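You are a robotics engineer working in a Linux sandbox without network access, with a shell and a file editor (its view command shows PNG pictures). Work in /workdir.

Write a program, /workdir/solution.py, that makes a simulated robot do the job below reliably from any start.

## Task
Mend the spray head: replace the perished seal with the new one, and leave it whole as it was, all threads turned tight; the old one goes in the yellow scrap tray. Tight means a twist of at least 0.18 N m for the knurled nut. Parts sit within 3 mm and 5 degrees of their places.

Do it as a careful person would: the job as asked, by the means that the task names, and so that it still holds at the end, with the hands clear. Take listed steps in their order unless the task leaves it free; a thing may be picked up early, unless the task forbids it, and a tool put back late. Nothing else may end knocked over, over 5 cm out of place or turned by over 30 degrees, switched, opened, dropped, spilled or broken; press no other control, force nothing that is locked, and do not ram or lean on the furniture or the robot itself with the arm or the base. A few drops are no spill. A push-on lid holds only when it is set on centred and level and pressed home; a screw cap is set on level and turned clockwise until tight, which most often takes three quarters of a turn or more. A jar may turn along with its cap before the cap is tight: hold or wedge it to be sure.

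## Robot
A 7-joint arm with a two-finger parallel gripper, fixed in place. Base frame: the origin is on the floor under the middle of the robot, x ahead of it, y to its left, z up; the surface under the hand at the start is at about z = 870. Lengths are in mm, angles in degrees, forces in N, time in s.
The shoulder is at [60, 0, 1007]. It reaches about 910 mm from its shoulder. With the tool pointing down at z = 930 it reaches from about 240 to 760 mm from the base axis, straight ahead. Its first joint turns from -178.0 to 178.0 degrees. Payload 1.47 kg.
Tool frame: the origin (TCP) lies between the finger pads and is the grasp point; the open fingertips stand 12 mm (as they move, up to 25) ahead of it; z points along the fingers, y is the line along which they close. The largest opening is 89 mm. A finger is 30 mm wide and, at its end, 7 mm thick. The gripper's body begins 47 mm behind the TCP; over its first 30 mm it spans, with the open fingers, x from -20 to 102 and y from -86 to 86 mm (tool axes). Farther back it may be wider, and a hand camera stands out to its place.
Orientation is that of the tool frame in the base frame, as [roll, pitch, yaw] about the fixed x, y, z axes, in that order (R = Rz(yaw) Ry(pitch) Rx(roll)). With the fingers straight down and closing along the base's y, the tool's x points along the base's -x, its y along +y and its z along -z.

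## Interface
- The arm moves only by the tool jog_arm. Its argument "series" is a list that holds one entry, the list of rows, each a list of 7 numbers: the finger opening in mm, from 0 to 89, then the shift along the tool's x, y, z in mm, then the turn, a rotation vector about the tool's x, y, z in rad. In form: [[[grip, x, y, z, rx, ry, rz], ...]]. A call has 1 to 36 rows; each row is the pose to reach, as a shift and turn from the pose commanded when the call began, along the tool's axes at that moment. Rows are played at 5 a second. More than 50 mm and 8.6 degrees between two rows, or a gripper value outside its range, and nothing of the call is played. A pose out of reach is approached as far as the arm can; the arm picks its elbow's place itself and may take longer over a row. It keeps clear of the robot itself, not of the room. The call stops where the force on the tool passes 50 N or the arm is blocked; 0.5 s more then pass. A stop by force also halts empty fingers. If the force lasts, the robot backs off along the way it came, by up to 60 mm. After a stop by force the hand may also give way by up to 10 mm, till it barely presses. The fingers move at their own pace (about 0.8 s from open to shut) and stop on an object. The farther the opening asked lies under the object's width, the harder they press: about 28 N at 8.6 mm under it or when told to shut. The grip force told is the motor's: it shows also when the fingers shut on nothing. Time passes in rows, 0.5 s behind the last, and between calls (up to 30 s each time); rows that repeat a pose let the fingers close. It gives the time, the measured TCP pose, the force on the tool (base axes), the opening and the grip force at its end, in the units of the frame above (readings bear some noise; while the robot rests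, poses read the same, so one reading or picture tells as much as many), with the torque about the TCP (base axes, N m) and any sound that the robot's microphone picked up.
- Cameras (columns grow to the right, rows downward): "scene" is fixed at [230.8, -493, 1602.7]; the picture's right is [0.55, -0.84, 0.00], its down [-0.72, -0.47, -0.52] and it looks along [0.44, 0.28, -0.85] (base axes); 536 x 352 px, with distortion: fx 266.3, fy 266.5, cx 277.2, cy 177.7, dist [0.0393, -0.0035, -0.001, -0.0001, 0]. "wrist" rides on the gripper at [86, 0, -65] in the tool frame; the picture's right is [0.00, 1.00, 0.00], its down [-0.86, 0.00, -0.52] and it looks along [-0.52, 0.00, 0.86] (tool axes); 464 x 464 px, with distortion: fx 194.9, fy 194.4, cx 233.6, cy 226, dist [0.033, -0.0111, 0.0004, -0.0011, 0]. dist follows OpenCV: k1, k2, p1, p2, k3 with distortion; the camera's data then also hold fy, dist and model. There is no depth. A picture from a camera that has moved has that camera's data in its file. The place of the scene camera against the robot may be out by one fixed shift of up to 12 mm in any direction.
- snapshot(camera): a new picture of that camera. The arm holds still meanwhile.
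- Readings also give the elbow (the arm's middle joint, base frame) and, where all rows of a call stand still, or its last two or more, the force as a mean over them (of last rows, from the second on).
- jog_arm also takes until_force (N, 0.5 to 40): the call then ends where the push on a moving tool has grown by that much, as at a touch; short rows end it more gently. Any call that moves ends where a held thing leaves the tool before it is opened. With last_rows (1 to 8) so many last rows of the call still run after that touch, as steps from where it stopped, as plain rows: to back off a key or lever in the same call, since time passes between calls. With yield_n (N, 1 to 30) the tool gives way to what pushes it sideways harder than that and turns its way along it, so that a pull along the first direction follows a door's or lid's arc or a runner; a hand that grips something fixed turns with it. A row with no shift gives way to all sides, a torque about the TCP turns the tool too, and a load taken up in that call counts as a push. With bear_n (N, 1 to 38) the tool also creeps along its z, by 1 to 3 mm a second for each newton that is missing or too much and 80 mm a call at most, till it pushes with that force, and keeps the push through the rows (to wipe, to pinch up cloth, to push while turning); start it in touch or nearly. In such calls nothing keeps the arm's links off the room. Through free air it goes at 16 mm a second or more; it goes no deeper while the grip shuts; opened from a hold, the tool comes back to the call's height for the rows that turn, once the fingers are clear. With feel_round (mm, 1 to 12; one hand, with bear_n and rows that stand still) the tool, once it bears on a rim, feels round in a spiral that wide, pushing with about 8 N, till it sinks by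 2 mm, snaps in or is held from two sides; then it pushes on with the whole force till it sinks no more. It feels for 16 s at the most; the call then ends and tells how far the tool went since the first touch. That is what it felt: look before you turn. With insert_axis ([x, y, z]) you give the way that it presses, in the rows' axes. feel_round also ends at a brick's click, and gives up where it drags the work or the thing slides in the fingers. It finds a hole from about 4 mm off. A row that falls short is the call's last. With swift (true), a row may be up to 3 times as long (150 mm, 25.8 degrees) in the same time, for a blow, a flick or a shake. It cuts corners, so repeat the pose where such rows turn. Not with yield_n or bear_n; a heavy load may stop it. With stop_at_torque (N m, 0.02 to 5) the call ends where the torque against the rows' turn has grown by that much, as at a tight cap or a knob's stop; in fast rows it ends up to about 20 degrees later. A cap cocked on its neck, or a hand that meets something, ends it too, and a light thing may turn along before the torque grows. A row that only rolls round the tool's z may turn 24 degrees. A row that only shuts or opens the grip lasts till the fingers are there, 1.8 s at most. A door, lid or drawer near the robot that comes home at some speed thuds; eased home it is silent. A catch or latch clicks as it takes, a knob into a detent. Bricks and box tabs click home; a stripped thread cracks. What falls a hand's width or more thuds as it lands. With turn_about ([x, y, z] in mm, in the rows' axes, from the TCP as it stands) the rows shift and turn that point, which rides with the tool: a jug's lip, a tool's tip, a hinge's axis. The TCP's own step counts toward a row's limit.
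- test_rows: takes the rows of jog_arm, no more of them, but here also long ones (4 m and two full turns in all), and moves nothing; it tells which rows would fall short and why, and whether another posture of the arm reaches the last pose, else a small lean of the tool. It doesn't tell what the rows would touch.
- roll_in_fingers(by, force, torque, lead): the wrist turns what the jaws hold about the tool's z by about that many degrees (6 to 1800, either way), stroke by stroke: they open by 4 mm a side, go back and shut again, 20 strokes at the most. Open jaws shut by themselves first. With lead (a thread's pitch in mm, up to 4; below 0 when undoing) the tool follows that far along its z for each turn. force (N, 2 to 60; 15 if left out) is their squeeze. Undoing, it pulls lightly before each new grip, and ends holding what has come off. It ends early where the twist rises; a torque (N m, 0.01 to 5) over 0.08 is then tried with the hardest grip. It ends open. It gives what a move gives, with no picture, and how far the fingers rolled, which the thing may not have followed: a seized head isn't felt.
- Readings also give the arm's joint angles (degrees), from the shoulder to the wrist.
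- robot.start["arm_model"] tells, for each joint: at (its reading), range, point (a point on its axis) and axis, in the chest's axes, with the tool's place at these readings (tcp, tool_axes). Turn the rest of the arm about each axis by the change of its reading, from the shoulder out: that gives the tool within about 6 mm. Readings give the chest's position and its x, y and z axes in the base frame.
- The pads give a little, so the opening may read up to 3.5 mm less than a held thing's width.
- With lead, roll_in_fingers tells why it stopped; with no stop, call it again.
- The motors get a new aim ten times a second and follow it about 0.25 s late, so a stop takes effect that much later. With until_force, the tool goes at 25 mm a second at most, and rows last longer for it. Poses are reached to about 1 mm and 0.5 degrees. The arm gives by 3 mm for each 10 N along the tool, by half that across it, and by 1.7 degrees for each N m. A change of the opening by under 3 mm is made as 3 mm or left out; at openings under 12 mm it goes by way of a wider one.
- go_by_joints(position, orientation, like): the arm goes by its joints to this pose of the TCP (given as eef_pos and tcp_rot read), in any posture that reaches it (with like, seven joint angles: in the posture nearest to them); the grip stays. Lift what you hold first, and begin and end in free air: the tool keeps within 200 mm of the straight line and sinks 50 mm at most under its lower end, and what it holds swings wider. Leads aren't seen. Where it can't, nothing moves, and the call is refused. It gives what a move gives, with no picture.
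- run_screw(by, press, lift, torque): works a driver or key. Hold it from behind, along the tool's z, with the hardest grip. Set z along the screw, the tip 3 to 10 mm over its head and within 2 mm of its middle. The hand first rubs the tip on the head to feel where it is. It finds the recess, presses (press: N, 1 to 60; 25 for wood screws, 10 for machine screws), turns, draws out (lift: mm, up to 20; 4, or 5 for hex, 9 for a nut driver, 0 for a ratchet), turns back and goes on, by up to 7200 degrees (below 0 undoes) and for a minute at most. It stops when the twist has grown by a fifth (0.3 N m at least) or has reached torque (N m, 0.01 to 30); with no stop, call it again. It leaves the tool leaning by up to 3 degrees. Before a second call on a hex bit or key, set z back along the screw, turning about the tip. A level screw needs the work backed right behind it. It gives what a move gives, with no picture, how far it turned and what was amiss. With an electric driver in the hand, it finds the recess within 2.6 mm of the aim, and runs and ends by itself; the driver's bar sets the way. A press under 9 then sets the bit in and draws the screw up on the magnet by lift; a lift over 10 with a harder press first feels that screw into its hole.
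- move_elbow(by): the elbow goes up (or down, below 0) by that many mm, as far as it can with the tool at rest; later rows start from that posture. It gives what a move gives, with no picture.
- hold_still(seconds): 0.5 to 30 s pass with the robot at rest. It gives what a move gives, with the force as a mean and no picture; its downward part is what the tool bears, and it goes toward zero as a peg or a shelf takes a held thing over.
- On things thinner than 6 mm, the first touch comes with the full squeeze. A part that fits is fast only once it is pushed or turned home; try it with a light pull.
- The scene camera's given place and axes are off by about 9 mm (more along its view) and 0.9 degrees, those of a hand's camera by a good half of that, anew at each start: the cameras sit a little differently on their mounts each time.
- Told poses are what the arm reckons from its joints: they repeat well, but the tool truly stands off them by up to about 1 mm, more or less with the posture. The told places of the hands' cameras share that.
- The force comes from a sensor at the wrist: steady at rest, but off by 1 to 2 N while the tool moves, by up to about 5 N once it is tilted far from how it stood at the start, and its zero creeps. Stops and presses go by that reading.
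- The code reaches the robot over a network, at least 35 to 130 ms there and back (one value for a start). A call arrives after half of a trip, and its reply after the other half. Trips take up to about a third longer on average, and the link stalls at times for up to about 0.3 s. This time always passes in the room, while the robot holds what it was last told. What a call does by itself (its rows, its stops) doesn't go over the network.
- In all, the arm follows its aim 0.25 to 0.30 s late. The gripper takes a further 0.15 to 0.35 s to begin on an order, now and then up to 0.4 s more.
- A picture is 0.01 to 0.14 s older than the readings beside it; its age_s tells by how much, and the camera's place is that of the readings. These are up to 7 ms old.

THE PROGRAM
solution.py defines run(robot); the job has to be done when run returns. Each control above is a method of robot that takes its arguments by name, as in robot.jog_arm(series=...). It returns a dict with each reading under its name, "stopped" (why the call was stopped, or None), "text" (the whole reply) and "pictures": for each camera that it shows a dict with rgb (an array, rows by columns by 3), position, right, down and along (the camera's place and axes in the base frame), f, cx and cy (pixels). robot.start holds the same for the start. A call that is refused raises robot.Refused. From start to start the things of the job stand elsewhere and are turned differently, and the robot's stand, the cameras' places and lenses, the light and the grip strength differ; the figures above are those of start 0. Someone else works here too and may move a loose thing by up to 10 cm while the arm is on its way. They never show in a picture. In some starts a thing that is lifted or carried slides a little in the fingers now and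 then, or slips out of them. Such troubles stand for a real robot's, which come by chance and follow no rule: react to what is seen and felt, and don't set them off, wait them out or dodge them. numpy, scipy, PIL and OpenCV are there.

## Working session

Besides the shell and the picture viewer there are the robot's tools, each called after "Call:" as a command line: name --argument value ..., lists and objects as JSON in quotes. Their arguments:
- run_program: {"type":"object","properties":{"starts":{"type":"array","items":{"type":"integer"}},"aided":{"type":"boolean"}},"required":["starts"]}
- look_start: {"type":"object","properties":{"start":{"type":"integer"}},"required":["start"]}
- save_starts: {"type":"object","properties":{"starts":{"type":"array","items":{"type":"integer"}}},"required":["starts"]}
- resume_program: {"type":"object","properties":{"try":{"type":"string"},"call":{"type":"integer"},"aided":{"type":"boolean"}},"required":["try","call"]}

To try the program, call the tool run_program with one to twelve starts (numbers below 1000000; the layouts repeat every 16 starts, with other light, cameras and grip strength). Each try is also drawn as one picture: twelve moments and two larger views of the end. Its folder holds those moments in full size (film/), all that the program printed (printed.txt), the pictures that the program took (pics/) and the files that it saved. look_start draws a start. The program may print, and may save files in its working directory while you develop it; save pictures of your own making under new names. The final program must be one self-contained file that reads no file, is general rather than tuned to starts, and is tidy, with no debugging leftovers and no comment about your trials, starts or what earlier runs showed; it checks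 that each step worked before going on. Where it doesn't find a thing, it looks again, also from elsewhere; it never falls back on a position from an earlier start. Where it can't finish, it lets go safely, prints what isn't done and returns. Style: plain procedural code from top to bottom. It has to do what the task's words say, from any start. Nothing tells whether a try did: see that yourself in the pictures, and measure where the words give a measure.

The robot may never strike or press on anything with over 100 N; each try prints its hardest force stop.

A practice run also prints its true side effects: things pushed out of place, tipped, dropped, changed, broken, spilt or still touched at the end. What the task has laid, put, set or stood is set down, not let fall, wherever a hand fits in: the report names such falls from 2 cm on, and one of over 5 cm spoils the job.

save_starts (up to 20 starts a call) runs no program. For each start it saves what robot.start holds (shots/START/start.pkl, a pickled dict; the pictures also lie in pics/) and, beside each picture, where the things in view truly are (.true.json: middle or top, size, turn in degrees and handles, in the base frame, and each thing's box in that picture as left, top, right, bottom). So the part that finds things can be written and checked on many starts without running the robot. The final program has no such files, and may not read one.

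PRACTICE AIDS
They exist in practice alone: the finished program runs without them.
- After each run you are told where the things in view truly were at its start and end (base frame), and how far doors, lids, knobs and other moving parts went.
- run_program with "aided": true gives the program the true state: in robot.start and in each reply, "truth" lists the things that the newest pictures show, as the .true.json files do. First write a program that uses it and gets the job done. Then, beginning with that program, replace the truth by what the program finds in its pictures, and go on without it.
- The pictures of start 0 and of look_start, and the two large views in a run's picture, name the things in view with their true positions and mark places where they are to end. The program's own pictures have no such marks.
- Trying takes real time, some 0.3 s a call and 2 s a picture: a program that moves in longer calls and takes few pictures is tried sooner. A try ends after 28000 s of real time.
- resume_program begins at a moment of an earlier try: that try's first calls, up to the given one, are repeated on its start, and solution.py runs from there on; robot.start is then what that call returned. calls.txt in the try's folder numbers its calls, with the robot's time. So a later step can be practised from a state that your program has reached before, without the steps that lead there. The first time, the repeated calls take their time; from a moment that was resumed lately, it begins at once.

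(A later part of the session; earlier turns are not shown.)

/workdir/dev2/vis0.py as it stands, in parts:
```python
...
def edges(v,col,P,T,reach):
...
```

View /workdir/view/a.png

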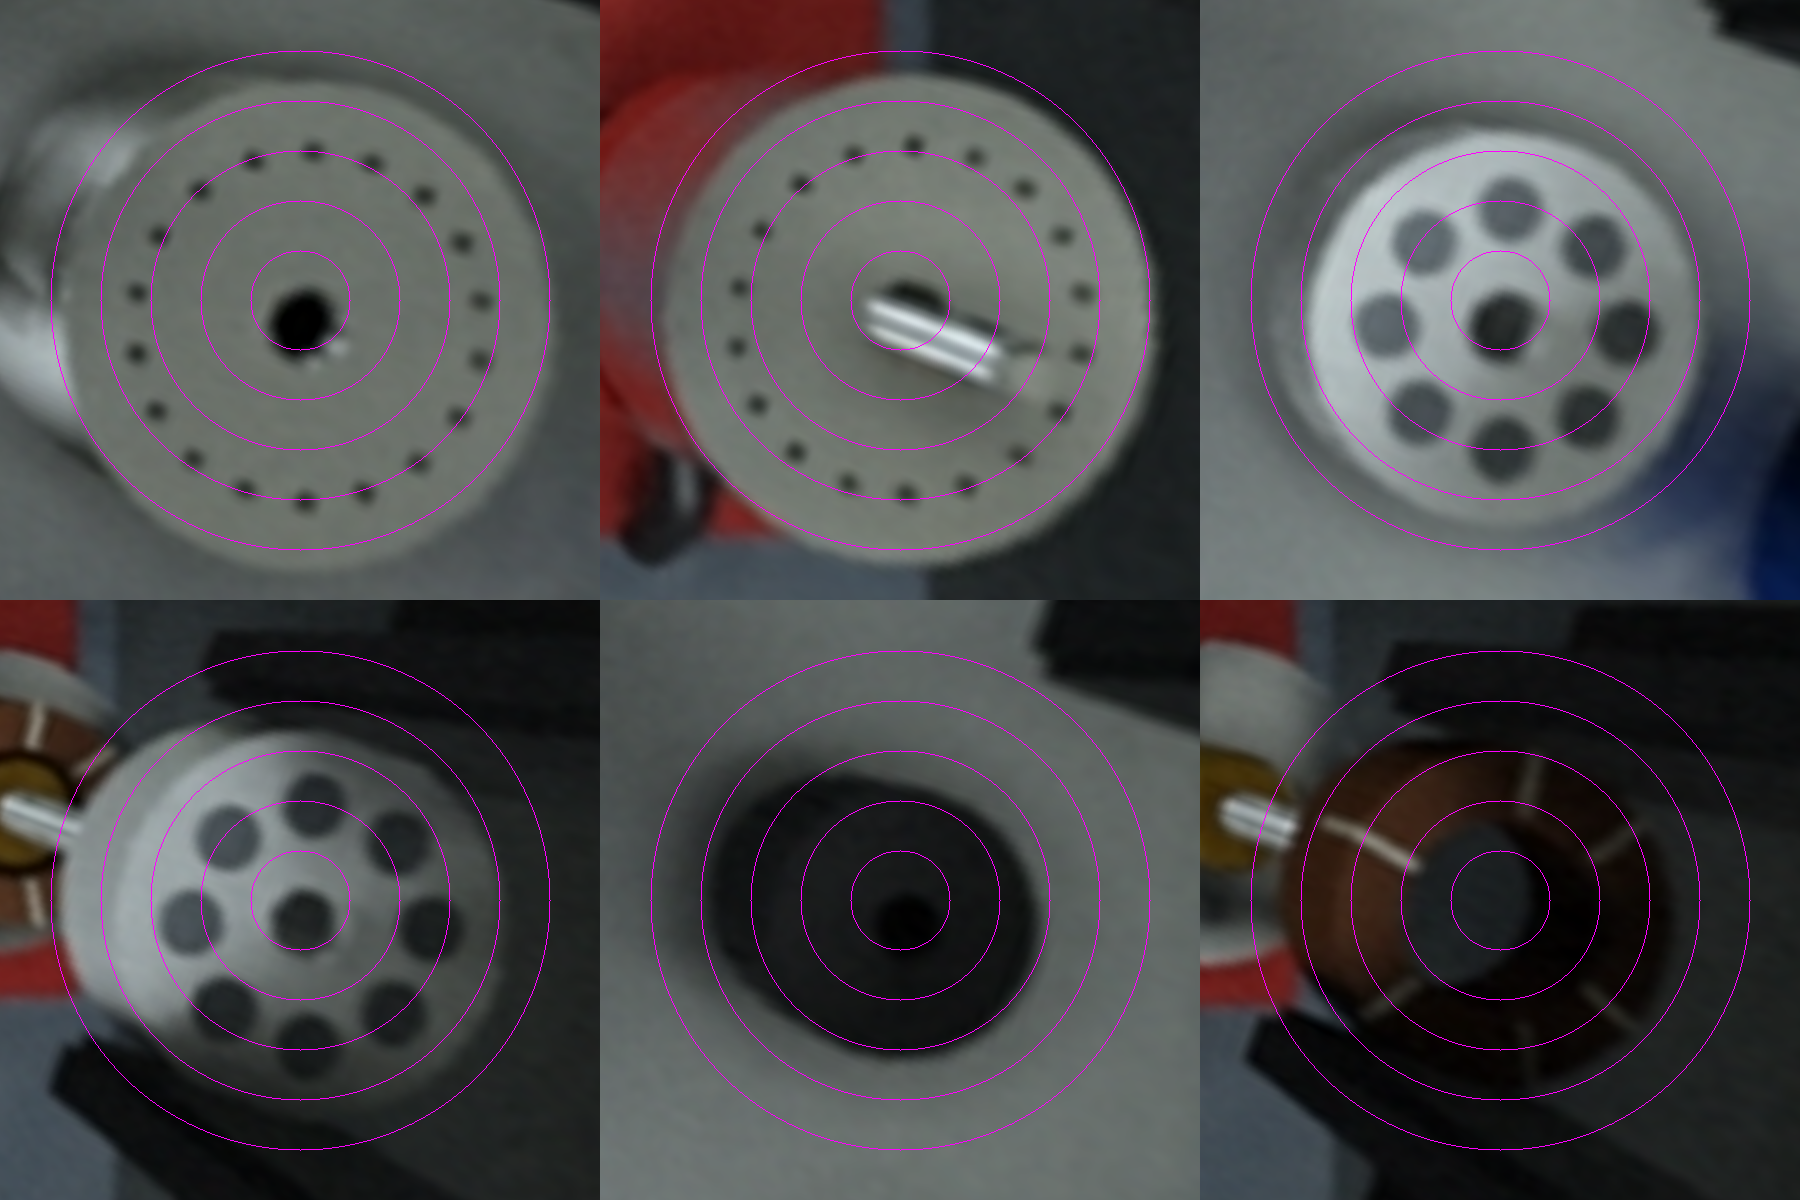

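```bash
cd /workdir && for r in 013 014; do sed -n '/^def run/,$p' runs/${r}_start2/solution.py; done; cat runs/014_start2/log.txt 2>/dev/null | cut -c1-210 | tail -22; grep -E '^(fit|nut|down|shut|open)' runs/012_start2/printed.txt | cut -c1-200
```

```text
def run(robot):
    init(robot); G.grip=17
    p,R=pose(); a=np.radians(45)
    R=down(200); c=p.copy()
    for i in range(60):
        if i: move(grip=17,tag='-')
        r=jog([[17,0,0,1.2,0,0,0]]*(i<4)+[[17,0,0,1.2*(i<4)+0.125*k/4,0,0,a*k/4] for k in range(1,5)],f'turn {i}',stop_at_torque=0.12)
        if i<10 or i%8==0 or r['stopped']: snap(f'n{i}',names=['knurled'])
        if r['stopped']: break
        c[2]-=0.125
        move(grip=33,tag='-'); move(c,R,astep=23,tag='-')
    for i in range(12):
        r=jog([[0,0,0,0.25,0,0,np.radians(1.5)]]*3,'tight')
        if abs(r['wrist_torque'][2])>0.3: break
    snap('n',names=['knurled','head','plate'])
    move(grip=36); rel([0,0,30]);snap('n',names=['knurled','head','plate'])
def run(robot):
    init(robot); G.grip=0
    for i in range(16):
        r=jog([[0,0,0,0.02,0,0,np.radians(5)]]*2,'tight')
        if i%3==0: snap('n',names=['knurled','head'])
        if abs(r['wrist_torque'][2])>0.35: break
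    snap('n',names=['knurled','head','plate'])
    move(grip=36); rel([0,0,30]);snap('n',names=['knurled','head','plate'])
tight t 730.5 [562.0, 17.5, 991.3] [-180.0, -0.1, 100.5] e [ 0.3  0.2 -0. ] [0.1 0.2 0.3] F [1.6, 1.2, 4.1] T [0.0, 0.09, 0.15] g 26.9 26.4 J7 -57.1  
tight t 731.5 [562.0, 17.5, 991.2] [179.8, -0.3, 95.5] e [ 0.3  0.2 -0.1] [ 0.3 -0.   0.3] F [0.8, 1.1, 4.3] T [0.0, -0.02, 0.17] g 26.9 26.2 J7 -52.3  
      n spray head [562.0, 17.0, 926.0] [100.0, 84.0, 96.0] -91.0 0 [878.0, 974.0] 
      n knurled nut [562.0, 17.0, 968.0] [27.0, 27.0, 17.0] 36.0 0 [960.0, 977.0] 
tight t 732.6 [562.0, 17.5, 991.0] [179.6, -0.4, 90.6] e [ 0.3  0.2 -0.3] [ 0.4 -0.3  0.4] F [-0.2, 0.9, 3.9] T [-0.03, -0.14, 0.15] g 26.9 25.6 J7 -47.8  
tight t 733.7 [562.1, 17.8, 990.7] [179.9, -0.2, 85.1] e [ 0.4  0.5 -0.6] [ 0.2  0.  -0.1] F [0.7, -0.3, 4.2] T [0.01, -0.03, 0.09] g 26.3 25.8 J7 -42.6  
tight t 734.7 [562.2, 17.0, 990.6] [179.8, -0.3, 80.6] e [ 0.5 -0.3 -0.6] [ 0.2 -0.1  0.4] F [-0.4, 0.0, 2.8] T [-0.03, -0.04, 0.15] g 26.0 25.0 J7 -38.5  
      n spray head [562.0, 17.0, 926.0] [100.0, 84.0, 96.0] -91.0 0 [878.0, 974.0] 
      n knurled nut [562.0, 17.0, 968.0] [27.0, 27.0, 17.0] 35.0 0 [960.0, 977.0] 
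tight t 735.8 [562.2, 17.2, 990.6] [179.8, -0.3, 75.5] e [ 0.5 -0.1 -0.6] [ 0.2 -0.1  0.3] F [-0.2, 0.0, 2.4] T [-0.04, -0.09, 0.19] g 26.0 25.4 J7 -33.3  
tight t 736.9 [562.3, 17.2, 990.5] [-180.0, -0.3, 70.3] e [ 0.6 -0.1 -0.7] [0.3 0.  0.1] F [0.9, 0.0, 2.6] T [-0.08, 0.0, 0.23] g 26.3 24.9 J7 -28.5  
tight t 737.9 [562.3, 17.3, 990.5] [179.9, -0.3, 65.7] e [ 0.6 -0.  -0.7] [ 0.2 -0.1  0.5] F [0.6, -0.2, 2.7] T [-0.18, -0.11, 0.24] g 26.3 25.1 J7 -24.2  
      n spray head [562.0, 17.0, 926.0] [100.0, 84.0, 96.0] -91.0 0 [878.0, 974.0] 
      n knurled nut [562.0, 17.0, 968.0] [27.0, 27.0, 17.0] 23.0 0 [960.0, 977.0] 
      n spray head [562.0, 17.0, 926.0] [100.0, 84.0, 96.0] -91.0 0 [878.0, 974.0] 
      n spray plate [562.0, 17.0, 950.0] [49.0, 49.0, 20.0] -101.0 0 [940.0, 960.0] 
      n knurled nut [562.0, 17.0, 968.0] [27.0, 27.0, 17.0] 23.0 0 [960.0, 977.0] 
move t 739.3 [561.8, 17.4, 989.0] [179.9, -0.3, 65.0] e [ 0.1  0.1 -2.2] [ 0.2 -0.1 -0.2] F [-0.1, 0.0, -0.4] T [0.0, -0.02, 0.0] g 35.6 0.2 J7 -23.5  {'mean force': [0.1, -0.19, 0.97]}
move t 740.1 [562.1, 16.6, 1019.0] [180.0, -0.2, 64.9] e [ 0.4 -0.7 -2.2] [ 0.2  0.1 -0.3] F [-0.3, -0.2, -0.7] T [0.02, -0.06, 0.0] g 35.3 0.1 J7 -24.8  
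      n spray head [562.0, 17.0, 926.0] [100.0, 84.0, 96.0] -91.0 0 [878.0, 974.0] 
      n spray plate [562.0, 17.0, 950.0] [49.0, 49.0, 20.0] -101.0 0 [940.0, 960.0] 
      n knurled nut [562.0, 17.0, 968.0] [27.0, 27.0, 17.0] 23.0 0 [960.0, 977.0] 
```

```bash
cd /workdir && sed -n '/^def run/,$p' runs/006_start2/solution.py; cut -c1-200 runs/006_start2/printed.txt | tail -14; sed -n '/^def run/,$p' runs/009_start2/solution.py; cut -c1-190 runs/009_start2/printed.txt | grep -E 'fit|post' | tail -20
```

```text
def run(robot):
    init(robot)
    G.grip=36
    h=np.array([562,16.2,991.5])
    R=down(200)
    move(h,R)
    snap('c0',names=['nut','head'])
    r=call('roll_in_fingers',by=-180,lead=-1.0); P(r['text'])
    snap('c1',names=['nut','head'])
    for i in range(4):
        r=call('roll_in_fingers',by=-720,lead=-1.0); P(r['text'].split('grip_force')[1][-400:])
        snap(f'c{i+2}',names=['nut','head','plate','ring'])
        if r['grip_force']>3: break
def run(robot):
    init(robot)
    G.grip=31
    h=np.array([562,16.6])
    R=down(200)
    putdown([555,-165],zt(883.5,34),R,38,'old'); snap('e4',names=['perished','scrap tray'])
    rel([0,0,100])
    pick([590,-88],885,34,R,'new'); snap('e7',names=['new seal'])
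    fit(h,zt(972,34),zt(941,34),R,50,'new seal',[(0,0)])
    pick([360,-19.8],871,39,R,'disc')
    fit(h,zt(975,39),zt(949,39),R,55,'swirl',[(1,0),(-1,0),(2,0),(0,2),(0,-3),(0,0)])
```

```bash
cd /workdir
cat > dev2/a_head.py <<'E'
"""Mend the spray head: strip it, change its seal, build it up again and tighten the nut.

Lengths are in mm, angles in degrees. A stance is (heading, lean): the compass direction in
which the hand camera stands out, and how far the hand leans over toward that side.
"""
from itertools import combinations, product
from types import SimpleNamespace

import cv2
import numpy as np
from scipy.ndimage import gaussian_filter1d, map_coordinates
from scipy.optimize import least_squares
from scipy.spatial.transform import Rotation

UP = np.array([0.0, 0.0, 1.0])
SHOULDER = np.array([60.0, 0.0, 1007.0])

# Heights over the table.
BOARD, TRAY_FLOOR, PEG_SEAT, BASE_TOP, FLANGE, STUD_TOP, NUT_TOP = 8, 12, 17, 32, 70, 104, 107
THREAD = 6          # turns of the nut, at 1 mm each
TIGHT = 0.30        # N m

S = SimpleNamespace()   # what is known of the robot and the room


class Retry(Exception):
    """A step went wrong in a way that another go can mend."""


class GiveUp(Exception):
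    """The job cannot be finished."""


# ---------------------------------------------------------------- the things of the job

def circle(radius, count, depth=0.0, sign=1, at=(0.0, 0.0)):
    """Points of a round edge: x, y, normal, and the depth of the wall that hangs from it."""
    a = np.arange(count) * 2 * np.pi / count
    c, s = np.cos(a), np.sin(a)
    return np.c_[at[0] + radius * c, at[1] + radius * s, sign * c, sign * s, np.full(count, depth)]


def dots(count, pitch_radius, radius, points):
    return np.vstack([circle(radius, points, at=p[:2]) for p in circle(pitch_radius, count)])


def oblong(length, width, depth, corner):
    sides = ((length, width, 1, 0), (length, width, -1, 0), (width, length, 0, 1), (width, length, 0, -1))
    return np.array([[nx * a / 2 - ny * t, ny * a / 2 + nx * t, nx, ny, depth] for a, b, nx, ny in sides
                     for t in np.linspace(corner - b / 2, b / 2 - corner, 20)])


def thing(colour, edges, height, radius, yaws=(0,), rounding=0.0, **more):
    return SimpleNamespace(colour=colour, edges=edges, height=height, radius=radius, yaws=yaws,
                           rounding=rounding, **more)


# seat: height of the part's foot on the head; entry: that height where it begins to slide on;
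# tips: height of the fingertips over its foot; squeeze: opening asked for to hold it.
SEAL = np.r_[circle(17, 40, 8), circle(8.9, 20, sign=-1)]
THINGS = {
    'base': thing('red', oblong(100, 84, 24, 7), 24, 66, range(0, 180, 5), 3.0),
    'tray': thing('yellow', oblong(110, 75, 18, 12), 18, 67, range(0, 180, 5), 2.0),
    'nut': thing('dark', np.r_[circle(13.3, 40, 17), circle(3, 10)], 17, 13.3,
                 seat=90, entry=104, tips=6, squeeze=17),
    'ring': thing('blue', np.r_[circle(29.6, 48, 18), circle(20.55, 32, sign=-1)], 18, 29.6,
                  seat=76, entry=90, tips=7, squeeze=56),
    'plate': thing('dark', np.r_[dots(18, 17.5, 1.1, 4), circle(3.6, 10)], 20, 24.5, range(0, 20, 4),
                   seat=70, entry=86, tips=6, squeeze=44),
    'disc': thing('dark', np.r_[dots(8, 12.2, 3.2, 8), circle(3.4, 8)], 8, 19.5, range(0, 45, 5),
                  seat=78, entry=104, tips=1.5, squeeze=35),
    'old seal': thing('brown', SEAL, 8, 17, seat=70, entry=78, tips=1.5, squeeze=31),
    'new seal': thing('green', SEAL, 8, 17, seat=70, entry=78, tips=1.5, squeeze=31),
}
RING_WALL = SimpleNamespace(offset=21.9, width=14.8, open=22, squeeze=9, release=19.5, tips=13.5)


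# ---------------------------------------------------------------- geometry

def compass(angle):
    return np.array([np.cos(np.radians(angle)), np.sin(np.radians(angle)), 0.0])


def bearing(v):
    return np.degrees(np.arctan2(v[1], v[0]))


def turn(vector):
    return Rotation.from_rotvec(vector, degrees=True).as_matrix()


def at_height(p, z):
    return np.array([p[0], p[1], z], float)


def apart(p, q):
    return np.hypot(p[0] - q[0], p[1] - q[1])


def tool_axes(stance):
    return turn([0, 0, stance[0]]) @ turn([0, stance[1], 0]) @ np.diag([1.0, -1.0, -1.0])


def fingertip(gap):
    """How far the fingertips stand ahead of the TCP at this opening."""
    return np.sqrt(55 ** 2 - (gap / 2 - 9) ** 2) - 30.04

E
cat > dev2/b_vision.py <<'E'

# ---------------------------------------------------------------- seeing

def look():
    """Takes a picture with the hand camera and sorts it into colour maps."""
    picture = S.robot.snapshot(camera='wrist')['pictures']['wrist']
    keep(picture)  #D
    rgb = np.asarray(picture['rgb'], np.float32)
    pixels = rgb.reshape(-1, 3)
    bright = pixels.max(1)
    grey = pixels[(bright > 40) & (bright < 235) & (pixels.min(1) > 0.65 * bright)]
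    if len(grey):
        rgb = rgb / np.median(grey / grey.mean(1, keepdims=True), 0)
    r, g, b = cv2.split(cv2.GaussianBlur(rgb, (0, 0), 0.6))
    level = np.maximum(np.maximum(r, g), b) + 20
    maps = {'red': r - np.maximum(g, b), 'green': g - np.maximum(r, b), 'blue': b - np.maximum(r, g),
            'yellow': np.minimum(r, g) - b, 'dark': -(r + g + b) / 3,
            'brown': 200 * (r - np.maximum(g, b)) / level, 'level': level}
    view = SimpleNamespace(
        maps=maps, eye=np.array(picture['position'], float), dist=np.array(picture['dist'], float),
        axes=np.c_[picture['right'], picture['down'], picture['along']],
        lens=np.array([[picture['f'], 0, picture['cx']], [0, picture['fy'], picture['cy']], [0, 0, 1]]))
    view.rgb = picture['rgb']  #D
    maps['open'] = open_sight(view)
    return view


def camera(view, mount=None):
    """Place and axes of the camera, corrected by how it truly sits on its mount."""
    mount = S.mount if mount is None else mount
    return view.eye + view.axes @ mount[:3], view.axes @ turn(mount[3:])


def project(view, points, mount=None):
    eye, axes = camera(view, mount)
    q = (points - eye) @ axes
    x, y = np.moveaxis(q[..., :2] / np.maximum(q[..., 2:], 1), -1, 0)
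    r2 = np.minimum(x * x + y * y, 3.5)
    k1, k2, p1, p2, k3 = view.dist
    s = 1 + r2 * (k1 + r2 * (k2 + r2 * k3))
    bent = np.stack([x * s + 2 * p1 * x * y + p2 * (r2 + 2 * x * x),
                     y * s + 2 * p2 * x * y + p1 * (r2 + 2 * y * y)], -1)
    return bent * np.diag(view.lens)[:2] + view.lens[:2, 2]


def sight_line(view, pixel):
    eye, axes = camera(view)
    ray = axes @ np.r_[cv2.undistortPoints(np.array([[pixel]], float), view.lens, view.dist).ravel(), 1]
    return eye, ray / np.linalg.norm(ray)


def sample(view, name, pixels):
    mode = 'constant' if name == 'open' else 'nearest'
    return map_coordinates(view.maps[name], [pixels[..., 1], pixels[..., 0]], order=1, mode=mode)


def open_sight(view):
    """1 where the picture shows the room, 0 where it shows the hand itself."""
    place, axes = measured()
    y, z = S.reading['finger_gap'] / 2, fingertip(S.reading['finger_gap'])
    links = ((16, [(y - 0.5, z + 1), (y + 8, z + 1), (y - 0.5, z - 8), (y + 8, z - 8)]),
             (16, [(y - 0.5, z - 6), (y + 14, z - 6), (y - 0.5, z - 42), (y + 28, z - 42)]),
             (20, [(y, z - 36), (y + 28, z - 36), (15, -55), (y + 45, -50)]))
    mask = np.zeros(view.maps['level'].shape, np.float32)
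    mask[3:int(0.8 * len(mask)), 3:-3] = 1
    for side, (half, corners) in product((1, -1), links):
        points = np.array([[x, side * a, b] for x in (-half, half) for a, b in corners])
        cv2.fillConvexPoly(mask, cv2.convexHull(project(view, place + points @ axes.T).astype(np.int32)), 0)
    return mask


def outline(view, name, top, axes):
    """The edges of a thing that this view would show: points and tangents in the base frame."""
    shape = THINGS[name]
    flat = np.array([1, 1, 0])
    points, normals = shape.edges[:, :3] * flat, shape.edges[:, 2:] * flat
    eye = (camera(view)[0] - top) @ axes
    facing = ((eye - points) * normals).sum(1) > 0
    points[:, 2] -= facing * shape.edges[:, 4]
    tangents = np.cross(UP, normals)
    graze = np.cross(tangents, eye - points)
    graze /= np.linalg.norm(graze, axis=1, keepdims=True)
    points += shape.rounding * (graze - normals + np.where(facing, 1, -1)[:, None] * UP)
    return top + points @ axes.T, tangents @ axes.T


def plan(view, name, centre, half, step=1.0):
    """A colour map as seen from straight above, on the level square about centre."""
    x, y = np.meshgrid(np.arange(-half, half + 1) * step, np.arange(-half, half + 1) * step)
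    return sample(view, name, project(view, centre + np.stack([x, y, 0 * x], -1)))


def match(view, name, near, reach, yaws=None):
    """The best upright match of a thing's edges within reach of near: score, top, axes."""
    shape = THINGS[name]
    half = int(reach + shape.radius + 60)
    blur = 0.6 if shape.colour == 'dark' else 1.2
    gy, gx = np.gradient(cv2.GaussianBlur(plan(view, shape.colour, near, half), (0, 0), blur))
    weight = plan(view, 'open', near, half) / (np.hypot(gx, gy) + 0.025 * plan(view, 'level', near, half))
    gx, gy = gx * weight, gy * weight
    eye = camera(view)[0]
    cell = min(int(reach), 20)
    cells = np.arange(-int((reach - 1) // (2 * cell)), int((reach - 1) // (2 * cell)) + 1) * 2 * cell
    best = (-1.0, near, np.eye(3))
    for dx, dy, yaw in product(cells, cells, shape.yaws if yaws is None else yaws):
        centre, axes = near + [dx, dy, 0], turn([0, 0, yaw])
        points, tangents = outline(view, name, centre, axes)
        spots = (eye + (points - eye) * (near[2] - eye[2]) / (points[:, 2:] - eye[2]) - near)[:, :2]
        corners = np.clip(np.rint(spots).astype(int) + half - cell, 0, 2 * (half - cell))
        score = np.zeros((2 * cell + 1, 2 * cell + 1), np.float32)
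        for (i, j), (tx, ty, _) in zip(corners, tangents):
            window = np.s_[j:j + 2 * cell + 1, i:i + 2 * cell + 1]
            score += tx * gy[window] - ty * gx[window]
        j, i = np.unravel_index(score.argmax(), score.shape)
        if score[j, i] / len(points) > best[0]:
            best = (score[j, i] / len(points), centre + [i - cell, j - cell, 0], axes)
    return best


def find_edges(view, name, top, axes, reach):
    """Pairs the expected edge points with the sharpest edge within reach pixels across them."""
    points, tangents = outline(view, name, top, axes)
    pixels = project(view, points)
    along = project(view, points + tangents) - pixels
    across = np.c_[-along[:, 1], along[:, 0]] / np.linalg.norm(along, axis=1, keepdims=True)
    steps = np.arange(-reach - 1, reach + 1.01, 0.25)
    profile = sample(view, THINGS[name].colour, pixels[:, None] + steps[:, None] * across[:, None])
    fall = -4 * gaussian_filter1d(profile, 2.0, axis=1, order=1, mode='nearest')
    k = fall[:, 3:-3].argmax(1) + 3
    before, peak, after = (fall[np.arange(len(k)), k + d] for d in (-1, 0, 1))
    shift = steps[k] + 0.125 * (before - after) / np.minimum(before - 2 * peak + after, -1e-6)
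    shown = sample(view, 'open', pixels) > 0.99
    found = shown & (peak > np.maximum(before, after)) & (peak > 0.025 * sample(view, 'level', pixels))
    agree = (found & (abs(shift) < 0.8)).sum() / max(shown.sum(), len(shown) / 2)
    return points[found], (pixels + shift[:, None] * across)[found], across[found], agree


def refine(views, shapes, top, axes, rise=0.0, tilt=0.0, calibrate=False, reaches=(4, 2.5, 1.5, 1.5)):
    """Fits a rigid set of shapes (name, height over top) to the edges in the views.

    rise and tilt tell how far its height and lean may differ from those given; with calibrate the
    camera's mount is fitted along. Returns top, axes and the share of edges that agree.
    """
    spread = np.r_[50, 50, rise, tilt, tilt, 20, np.array([5, 5, 5, 0.6, 0.6, 0.6]) * calibrate]
    free = spread > 0
    total = np.r_[np.zeros(6), S.mount]

    def pair_up(reach):
        return [(view, *find_edges(view, name, top + over * axes[:, 2], axes, reach))
                for view in views for name, over in shapes]

    def misfit(values):
        change = np.zeros(12)
        change[free] = values
        errors = [((project(view, top + change[:3] + (points - top) @ turn(change[3:6]).T, S.mount + change[6:])
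                    - pixels) * across).sum(1) for view, points, pixels, across, _ in pairs]
        return np.concatenate(errors + [0.5 * (total + change)[free] / spread[free]])

    for reach in reaches:
        pairs = pair_up(reach)
        step = np.zeros(12)
        step[free] = least_squares(misfit, step[free], loss='soft_l1' if reach > 4 else 'cauchy',
                                   f_scale=max(0.4, reach / 5), max_nfev=12).x
        total += step
        top, axes, S.mount = top + step[:3], turn(step[3:6]) @ axes, S.mount + step[6:]
    return top, axes, min(pair[-1] for pair in pair_up(reaches[-1]))


def colour_patches(view, colour, z):
    """Where the larger patches of a colour would lie if they were at height z."""
    mask = (view.maps[colour] > 0.25 * view.maps['level']) & (view.maps['open'] > 0)
    count, _, stats, centres = cv2.connectedComponentsWithStats(mask.astype(np.uint8))
    places = []
    for i in sorted(range(1, count), key=lambda k: -stats[k, 4])[:6]:
        eye, ray = sight_line(view, centres[i])
        if stats[i, 4] > 25 and ray[2] < -0.2:
            places.append(eye + ray * (z - eye[2]) / ray[2])
    return places


def dark_discs(view):
    """Sight lines to round dark spots on a light ground, with their angular radius."""
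    grey = -view.maps['dark']
    ground = cv2.morphologyEx(grey, cv2.MORPH_CLOSE, np.ones((41, 41), np.uint8))
    depth = cv2.distanceTransform(cv2.resize(((grey < 0.42 * ground) & (ground > 50)).astype(np.uint8), None,
                                             fx=2, fy=2), cv2.DIST_L2, 5) / 2
    count, labels = cv2.connectedComponents((depth > 2.2).astype(np.uint8))
    discs = []
    for i in range(1, count):
        rows, columns = np.nonzero(labels == i)
        inner = depth[rows, columns]
        core = inner > 0.75 * inner.max()
        pixel = np.array([columns[core].mean(), rows[core].mean()]) / 2 - 0.25
        if len(rows) < 36 * inner.max() ** 2 and sample(view, 'open', pixel[None])[0] > 0.99:
            eye, ray = sight_line(view, pixel)
            discs.append((eye, ray, inner.max() / view.lens[0, 0] * (ray @ camera(view)[1][:, 2])))
    return discs


def find_cabinet(views):
    """The wall cabinet from its grid of knobs: the plane of their faces, their columns, the lowest row."""
    knobs = []
    for one, other in combinations([dark_discs(view) for view in views], 2):
        for (p, u, a), (q, v, b) in product(one, other):
            if u @ v < 0.99:
                s, t = np.linalg.lstsq(np.c_[u, -v], q - p, rcond=None)[0]
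                point = (p + s * u + q + t * v) / 2
                if (np.linalg.norm(p + s * u - point) < 3 and 8 < min(s * a, t * b) and max(s * a, t * b) < 17
                        and point[2] > S.table + 110 and apart(point, S.head) < 450):
                    knobs.append(point)
    knobs = np.array(knobs).reshape(-1, 3)
    best = np.zeros(0, bool)
    for p, q in combinations(knobs[::len(knobs) // 60 + 1], 2):
        if apart(p, q) > 100:
            near = abs((knobs - p) @ compass(bearing(q - p) + 90)) < 6
            best = near if near.sum() > best.sum() else best
    if best.sum() < 6:
        return None
    dbg.knobs = knobs, best  #D
    knobs = knobs[best]
    middle = at_height(knobs.mean(0), 0)
    out = np.r_[np.linalg.svd((knobs - middle)[:, :2])[2][1], 0]
    out *= np.sign((SHOULDER - middle) @ out)
    along = np.cross(UP, out)
    offsets = (knobs - middle) @ along
    pitches = np.arange(100.0, 300.0)
    waves = np.exp(2j * np.pi * offsets / pitches[:, None]).mean(1)
    k = abs(waves).argmax()
    return SimpleNamespace(out=out, along=along, pitch=pitches[k], lowest=np.percentile(knobs[:, 2], 8),
                           knob=middle + along * np.angle(waves[k]) * pitches[k] / (2 * np.pi))

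E
cat > dev2/off.py <<'E'
import pickle,time,glob,sys
exec(open('/workdir/dev2/a_head.py').read()); exec(open('/workdir/dev2/b_vision.py').read())
np.set_printoptions(suppress=True,precision=2,linewidth=200)
dbg=SimpleNamespace()
def keep(p): pass
def measured(): return np.array(S.reading['eef_pos'],float),Rotation.from_euler('xyz',S.reading['tcp_rot'],degrees=True).as_matrix()
class FR:
    def snapshot(s,camera): return {'pictures':{'wrist':s.d}}
S.robot=FR(); S.mount=np.zeros(6); S.table=870.
def load(f):
    d=pickle.load(open(f,'rb')); S.robot.d=d; S.reading=dict(eef_pos=d['eef_pos'],tcp_rot=d['tcp_rot'],finger_gap=d['gap'])
    v=look(); t=d.get('truth') or {}; v.truth=t if isinstance(t,dict) else {x['name']:x for x in t}; v.pose=measured(); v.d=d
    return v
def draw(v,items,sc=2,crop=None):
    im=cv2.resize(np.ascontiguousarray(v.rgb),None,fx=sc,fy=sc,interpolation=cv2.INTER_CUBIC)
    m=cv2.resize((v.maps['open']>0).astype(np.uint8),None,fx=sc,fy=sc); im[cv2.morphologyEx(m,cv2.MORPH_GRADIENT,np.ones((2,2)))>0]=(0,255,255)
    for name,top,ax in items:
        for u in project(v,outline(v,name,top,ax)[0]): cv2.circle(im,tuple(np.rint((u+.5)*sc-.5).astype(int).tolist()),1,(255,0,255),-1)
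    if crop: im=im[crop[1]*sc:crop[3]*sc,crop[0]*sc:crop[2]*sc]
    return im
def sheet(ims,cols,out='a'):
    ims=list(ims)
    while len(ims)%cols: ims.append(ims[0]*0)
    cv2.imwrite(f'/workdir/view/{out}.png',np.vstack([np.hstack(ims[i:i+cols]) for i in range(0,len(ims),cols)])[...,::-1])
E
cat > dev2/t4.py <<'E'
exec(open('/workdir/dev2/off.py').read())
for st in (0,11,12,14):
    T=pickle.load(open(f'runs/015_start{st}/truth.pkl','rb'))
    S.mount=np.zeros(6)
    V=[load(f'runs/015_start{st}/x_{n}.pkl') for n in ('s0','s1','k0','k1','k2')]
    for v in V[:2]:
        for name,z,tn in(('base',902,'spray head'),('tray',896,'scrap tray'),('new seal',895,'new seal')):
            t0=time.time()
            for p in colour_patches(v,THINGS[name].colour,z):
                sc,top,ax=match(v,name,p,30 if name!='new seal' else 12)
                r=match(v,'ring',top+[0,0,62],8)[0] if name=='base' else 0
                top2,ax,q=refine([v],[(name,0)],top,ax)
                print(st,name,'%.2f ring %.2f q %.2f'%(sc,r,q),top2-T[tn]['centre'],round((bearing(ax[:,0])-T[tn]['yaw']+90)%180-90,1),round(time.time()-t0,1))
    S.head=np.array(T['spray head']['centre'],float)
    Hs=np.array([h for n,t in T.items() if 'drawer' in n for h in t['handles']])
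    for cal in(0,1):
      if cal: S.mount=pickle.load(open(f'dev2/cal{st}.pkl','rb'))[:6]
      for sub in (V[:2],V[:3],V):
        t0=time.time(); c=find_cabinet(sub)
        if c is None: print('   none'); continue
        near=Hs[np.argsort([apart(h,S.head) for h in Hs])[:4]]
        print('   cab',cal,len(sub),len(dbg.knobs[0]),dbg.knobs[1].sum(),round(bearing(c.out),1),c.pitch,round(c.lowest),'n',((near-c.knob)@c.out).mean().round(1),'a',((near-c.knob)@c.along+c.pitch/2)%c.pitch-c.pitch/2,round(time.time()-t0,1))
E
python3 dev2/t4.py
```

```text
0 base 0.61 ring 0.56 q 0.90 [  5.83  -0.48 -24.  ] -0.5 0.2
0 base 0.16 ring 0.09 q 0.30 [ 32.6  414.58 -24.  ] 89.6 0.3
0 base 0.19 ring 0.06 q 0.34 [ 58.68 488.49 -24.  ] -20.5 0.5
0 tray 0.81 ring 0.00 q 0.94 [ 4.83 -0.19  9.  ] 89.9 0.1
0 tray 0.25 ring 0.00 q 0.38 [170.85  18.2    9.  ] -31.5 0.3
0 new seal 0.05 ring 0.00 q 0.37 [736.98 639.16   4.  ] -43.1 0.0
0 new seal 0.73 ring 0.00 q 0.95 [ 3.93 -0.33  4.  ] -42.0 0.1
0 base 0.54 ring 0.47 q 0.89 [  5.    -0.33 -24.  ] -0.2 0.1
0 tray 0.71 ring 0.00 q 1.00 [ 5.52 -0.28  9.  ] -89.9 0.1
0 new seal 0.03 ring 0.00 q 0.20 [588.69 649.73   4.  ] -43.0 0.1
0 new seal 0.56 ring 0.00 q 0.83 [ 5.34 -1.48  4.  ] -45.3 0.1
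   none
   none
   cab 0 5 23 21 134.5 182.0 1023 n 0.8 a [1.29 1.29 1.29 1.29] 0.8
   none
   none
   cab 1 5 22 21 135.1 181.0 1023 n -1.2 a [0.56 0.56 0.56 0.56] 0.5
11 base 0.60 ring 0.59 q 0.80 [ -2.39   1.56 -24.  ] -0.5 0.1
11 base 0.22 ring 0.13 q 0.30 [-164.88  259.23  -24.  ] 8.5 0.3
11 base 0.20 ring 0.03 q 0.15 [-175.75  391.96  -24.  ] -27.7 0.4
11 base 0.26 ring 0.02 q 0.41 [  92.78 1073.01  -24.  ] -5.6 0.5
11 base 0.17 ring 0.02 q 0.28 [-38.44 488.6  -24.  ] 83.2 0.6
11 tray 0.83 ring 0.00 q 0.91 [-1.52  1.26  9.  ] 89.5 0.1
11 new seal 0.08 ring 0.00 q 0.13 [ -28.78 1188.37    4.  ] 90.0 0.0
11 new seal 0.70 ring 0.00 q 0.85 [-3.85  1.51  4.  ] -88.5 0.1
11 base 0.63 ring 0.56 q 0.87 [  3.66   4.46 -24.  ] -0.2 0.1
11 base 0.13 ring 0.07 q 0.29 [ -42.43 -753.21  -24.  ] 47.0 0.2
11 tray 0.73 ring 0.00 q 1.00 [4.91 2.77 9.  ] 89.9 0.1
11 new seal 0.61 ring 0.00 q 0.83 [2.74 3.02 4.  ] -84.8 0.0
   none
   cab 0 3 13 10 179.4 181.0 1024 n 0.7 a [2.13 2.13 2.13 2.13] 0.4
   cab 0 5 33 29 179.8 181.0 1024 n -0.1 a [1.69 1.69 1.69 1.69] 0.8
   none
   cab 1 3 13 13 179.4 181.0 1023 n 0.6 a [-0.89 -0.89 -0.89 -0.89] 0.4
   cab 1 5 33 33 179.7 181.0 1024 n 0.2 a [-1.1 -1.1 -1.1 -1.1] 0.8
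12 base 0.64 ring 0.57 q 0.88 [  4.56   0.95 -24.  ] 0.4 0.2
12 base 0.15 ring 0.04 q 0.30 [128.8  316.66 -24.  ] 86.7 0.3
12 base 0.22 ring 0.04 q 0.33 [170.4  377.46 -24.  ] -30.9 0.5
12 tray 0.31 ring 0.00 q 0.40 [-2.01 32.44 12.  ] 0.4 0.2
12 new seal 0.75 ring 0.00 q 0.85 [5.56 0.73 4.  ] -45.2 0.1
12 new seal 0.04 ring 0.00 q 0.32 [706.55 827.37   4.  ] -55.8 0.1
12 base 0.54 ring 0.49 q 0.74 [ -6.44  -2.99 -24.  ] 0.3 0.2
12 base 0.17 ring 0.05 q 0.28 [112.66 308.14 -24.  ] 85.5 0.3
12 base 0.19 ring 0.04 q 0.60 [158.39 395.33 -24.  ] -24.0 0.5
12 tray 0.69 ring 0.00 q 0.40 [ 0.2  -3.08 12.  ] -89.3 0.2
12 new seal 0.11 ring 0.00 q 0.22 [699.1  555.76   4.  ] -39.2 0.1
12 new seal 0.60 ring 0.00 q 0.85 [-4.07 -2.15  4.  ] -46.3 0.1
   none
   none
   cab 0 5 31 27 135.1 180.0 1019 n 3.4 a [1.88 1.88 1.88 1.48] 1.3
   none
   none
   cab 1 5 32 30 134.9 181.0 1024 n 1.6 a [2.2 2.2 2.2 0.8] 1.3
14 base 0.63 ring 0.54 q 0.89 [ -6.06  -0.75 -24.  ] -0.6 0.2
14 base 0.23 ring 0.04 q 0.30 [ 76.41 259.81 -24.  ] 83.1 0.3
14 base 0.23 ring 0.02 q 0.26 [165.9  331.84 -24.  ] -17.3 0.5
14 tray 0.77 ring 0.00 q 1.00 [-6.72 -1.49  9.  ] 89.5 0.1
14 new seal 0.67 ring 0.00 q 0.85 [-9.48 -1.97  4.  ] -43.4 0.1
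14 base 0.18 ring 0.04 q 0.23 [-629.16 -628.8   -24.  ] 26.9 0.2
14 tray 0.08 ring 0.00 q 0.28 [ -3.72 -25.93   9.  ] 1.7 0.2
14 new seal 0.80 ring 0.00 q 0.97 [1.38 6.79 4.  ] -45.0 0.1
   none
   none
   cab 0 5 21 18 134.3 183.0 1025 n -4.2 a [-7.19 -7.19 -7.19 -7.19] 0.9
   none
   cab 1 3 9 8 134.7 180.0 1024 n -1.3 a [-0.77 -0.77 -0.77 -0.77] 0.5
   cab 1 5 27 24 135.0 180.0 1023 n -1.2 a [-1. -1. -1. -1.] 0.9
```

```bash
cd /workdir && cat > dev2/t5.py <<'E'
exec(open('/workdir/dev2/off.py').read())
S.mount=pickle.load(open('dev2/cal2.pkl','rb'))[:6]
N={'nut':'knurled nut','ring':'guard ring','plate':'spray plate','disc':'swirl disc','old seal':'perished seal','new seal':'new seal'}
ims=[]
for f,name in(('007/d0','nut'),('007/d3','nut'),('012/w4','nut'),('010/inknurled','nut'),('007/d1','ring'),('007/d2','ring'),('012/w0','ring'),('012/w1','ring'),('007/d4','plate'),('007/d5','plate'),('007/d6','plate'),('007/d1','plate'),('008/e0','disc'),('008/e1','disc'),('009/postswirl','disc'),('008/e2','old seal'),('008/e3','old seal'),('009/e4','old seal'),('009/e7','new seal'),('009/postnew seal','new seal'),('008/e8','new seal')):
    r,n=f.split('/'); v=load(f'runs/{r}_start2/x_{n}.pkl'); t=v.truth[N[name]]; c=np.array(t['centre'],float); c[2]+=THINGS[name].height/2
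    t0=time.time(); sw,tw,_=match(v,name,c+[40,30,0],100); t1=time.time()-t0
    sn=match(v,name,c+[0,-120,0],60)[0]
    sc,top,ax=match(v,name,c,10)
    t2,a2,q=refine([v],[(name,0)],top,ax,reaches=(2,1.5,1.5))
    t3,a3,q3=refine([v],[(name,0)],t2,a2,rise=5,tilt=5,reaches=(2,1.5,1.5))
    print(f'{f:16}{name:9} s %.2f wide %.2f'%(sc,sw),(tw-c)[:2],'%.1fs null %.2f q %.2f'%(t1,sn,q),t2-c,'free q %.2f'%q3,t3-c,np.degrees(a3[:2,2]).round(1),t['tilt'])
    u=project(v,top).astype(int); ims.append(draw(v,[(name,t2,a2)],2,(u[0]-65,u[1]-70,u[0]+65,u[1]+60)))
sheet(ims,7)
E
python3 dev2/t5.py
```

```text
007/d0          nut       s 0.87 wide 0.86 [1. 3.] 0.1s null 0.20 q 0.68 [1.36 2.88 0.  ] free q 0.74 [ 6.64  5.22 -7.52] [-5.3 -0.1] 0
007/d3          nut       s 0.22 wide 0.45 [  7. -62.] 0.1s null 0.46 q 0.28 [0.95 2.78 0.  ] free q 0.28 [-0.72  1.31  1.27] [-11.   -0.1] 0
012/w4          nut       s 0.52 wide 0.52 [3. 3.] 0.1s null 0.39 q 0.62 [1.97 2.37 0.  ] free q 0.67 [ 5.12  3.42 -3.43] [-4.  -1.8] 0
010/inknurled   nut       s 0.49 wide 0.52 [1. 3.] 0.1s null 0.43 q 0.70 [0.72 1.84 0.  ] free q 0.70 [ 0.72  1.84 -0.03] [-0.2 -0.1] 0
007/d1          ring      s 0.85 wide 0.85 [1. 1.] 0.1s null 0.26 q 0.91 [0.77 1.84 0.  ] free q 0.93 [ 1.28  2.05 -0.79] [-0.5 -0. ] 0
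007/d2          ring      s 0.68 wide 0.65 [1. 2.] 0.1s null 0.23 q 0.91 [1.09 2.62 0.  ] free q 0.91 [ 1.25  2.79 -0.26] [-0.5  0.7] 1
012/w0          ring      s 0.49 wide 0.48 [0. 2.] 0.1s null 0.13 q 0.91 [0.52 2.04 0.  ] free q 0.93 [ 0.54  2.15 -0.09] [-1.5  0. ] 0
012/w1          ring      s 0.48 wide 0.46 [1. 2.] 0.1s null 0.14 q 0.83 [1.76 2.05 0.  ] free q 0.87 [1.45 2.2  0.35] [-1.   0.6] 0
007/d4          plate     s 0.60 wide 0.60 [1. 2.] 0.3s null 0.16 q 0.93 [1.04 2.   0.  ] free q 0.93 [ 1.3   2.1  -0.35] [0.1 0. ] 0
007/d5          plate     s 0.67 wide 0.67 [1. 2.] 0.3s null 0.15 q 0.94 [1.   1.69 0.  ] free q 0.95 [ 1.43  1.76 -0.39] [ 0.3 -0.8] 1
007/d6          plate     s 0.72 wide 0.72 [1. 3.] 0.3s null 0.11 q 0.95 [0.86 2.67 0.  ] free q 0.95 [ 1.05  2.74 -0.25] [0. 0.] 0
007/d1          plate     s 0.47 wide 0.47 [1. 2.] 0.3s null 0.17 q 0.89 [0.98 1.98 0.  ] free q 0.89 [0.84 1.93 0.17] [0.5 0.1] 0
008/e0          disc      s 0.84 wide 0.84 [1. 2.] 0.4s null 0.26 q 0.96 [1.04 2.58 0.  ] free q 0.97 [ 2.11  2.98 -1.14] [ 0.1 -0. ] 0
008/e1          disc      s 0.86 wide 0.86 [1. 3.] 0.4s null 0.12 q 0.97 [0.59 2.95 0.  ] free q 0.97 [ 1.67  3.35 -1.53] [0.5 0.2] 0
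009/postswirl   disc      s 0.75 wide 0.75 [2. 3.] 0.4s null 0.24 q 0.85 [1.89 2.97 0.  ] free q 0.85 [ 2.62  3.25 -1.09] [0.1 0.2] 0
008/e2          old seal  s 0.58 wide 0.58 [1. 1.] 0.1s null 0.26 q 0.35 [0.68 1.6  0.  ] free q 0.20 [-18.53  -5.78  24.67] [-7.7  0.6] 0
008/e3          old seal  s 0.68 wide 0.67 [0. 2.] 0.1s null 0.27 q 0.60 [0.   1.59 0.  ] free q 0.70 [ 1.88  2.42 -2.09] [-0.8 -0.1] 0
009/e4          old seal  s 0.49 wide 0.49 [0. 2.] 0.1s null 0.10 q 0.35 [1.42 2.16 0.  ] free q 0.65 [ 4.08  3.26 -3.72] [1.4 1.3] 0
009/e7          new seal  s 0.51 wide 0.52 [0. 1.] 0.1s null 0.11 q 0.62 [1.16 2.02 0.  ] free q 0.72 [ 4.49  3.14 -4.21] [-5.8  0.2] 1
009/postnew sealnew seal  s 0.75 wide 0.75 [0. 2.] 0.1s null 0.14 q 0.75 [0.83 2.66 0.  ] free q 0.75 [0.03 2.38 1.24] [1.3 0.8] 0
008/e8          new seal  s 0.68 wide 0.69 [1. 3.] 0.1s null 0.17 q 0.37 [1.84 2.29 0.  ] free q 0.62 [ 3.88  3.97 -3.62] [1.1 9.1] 77
```

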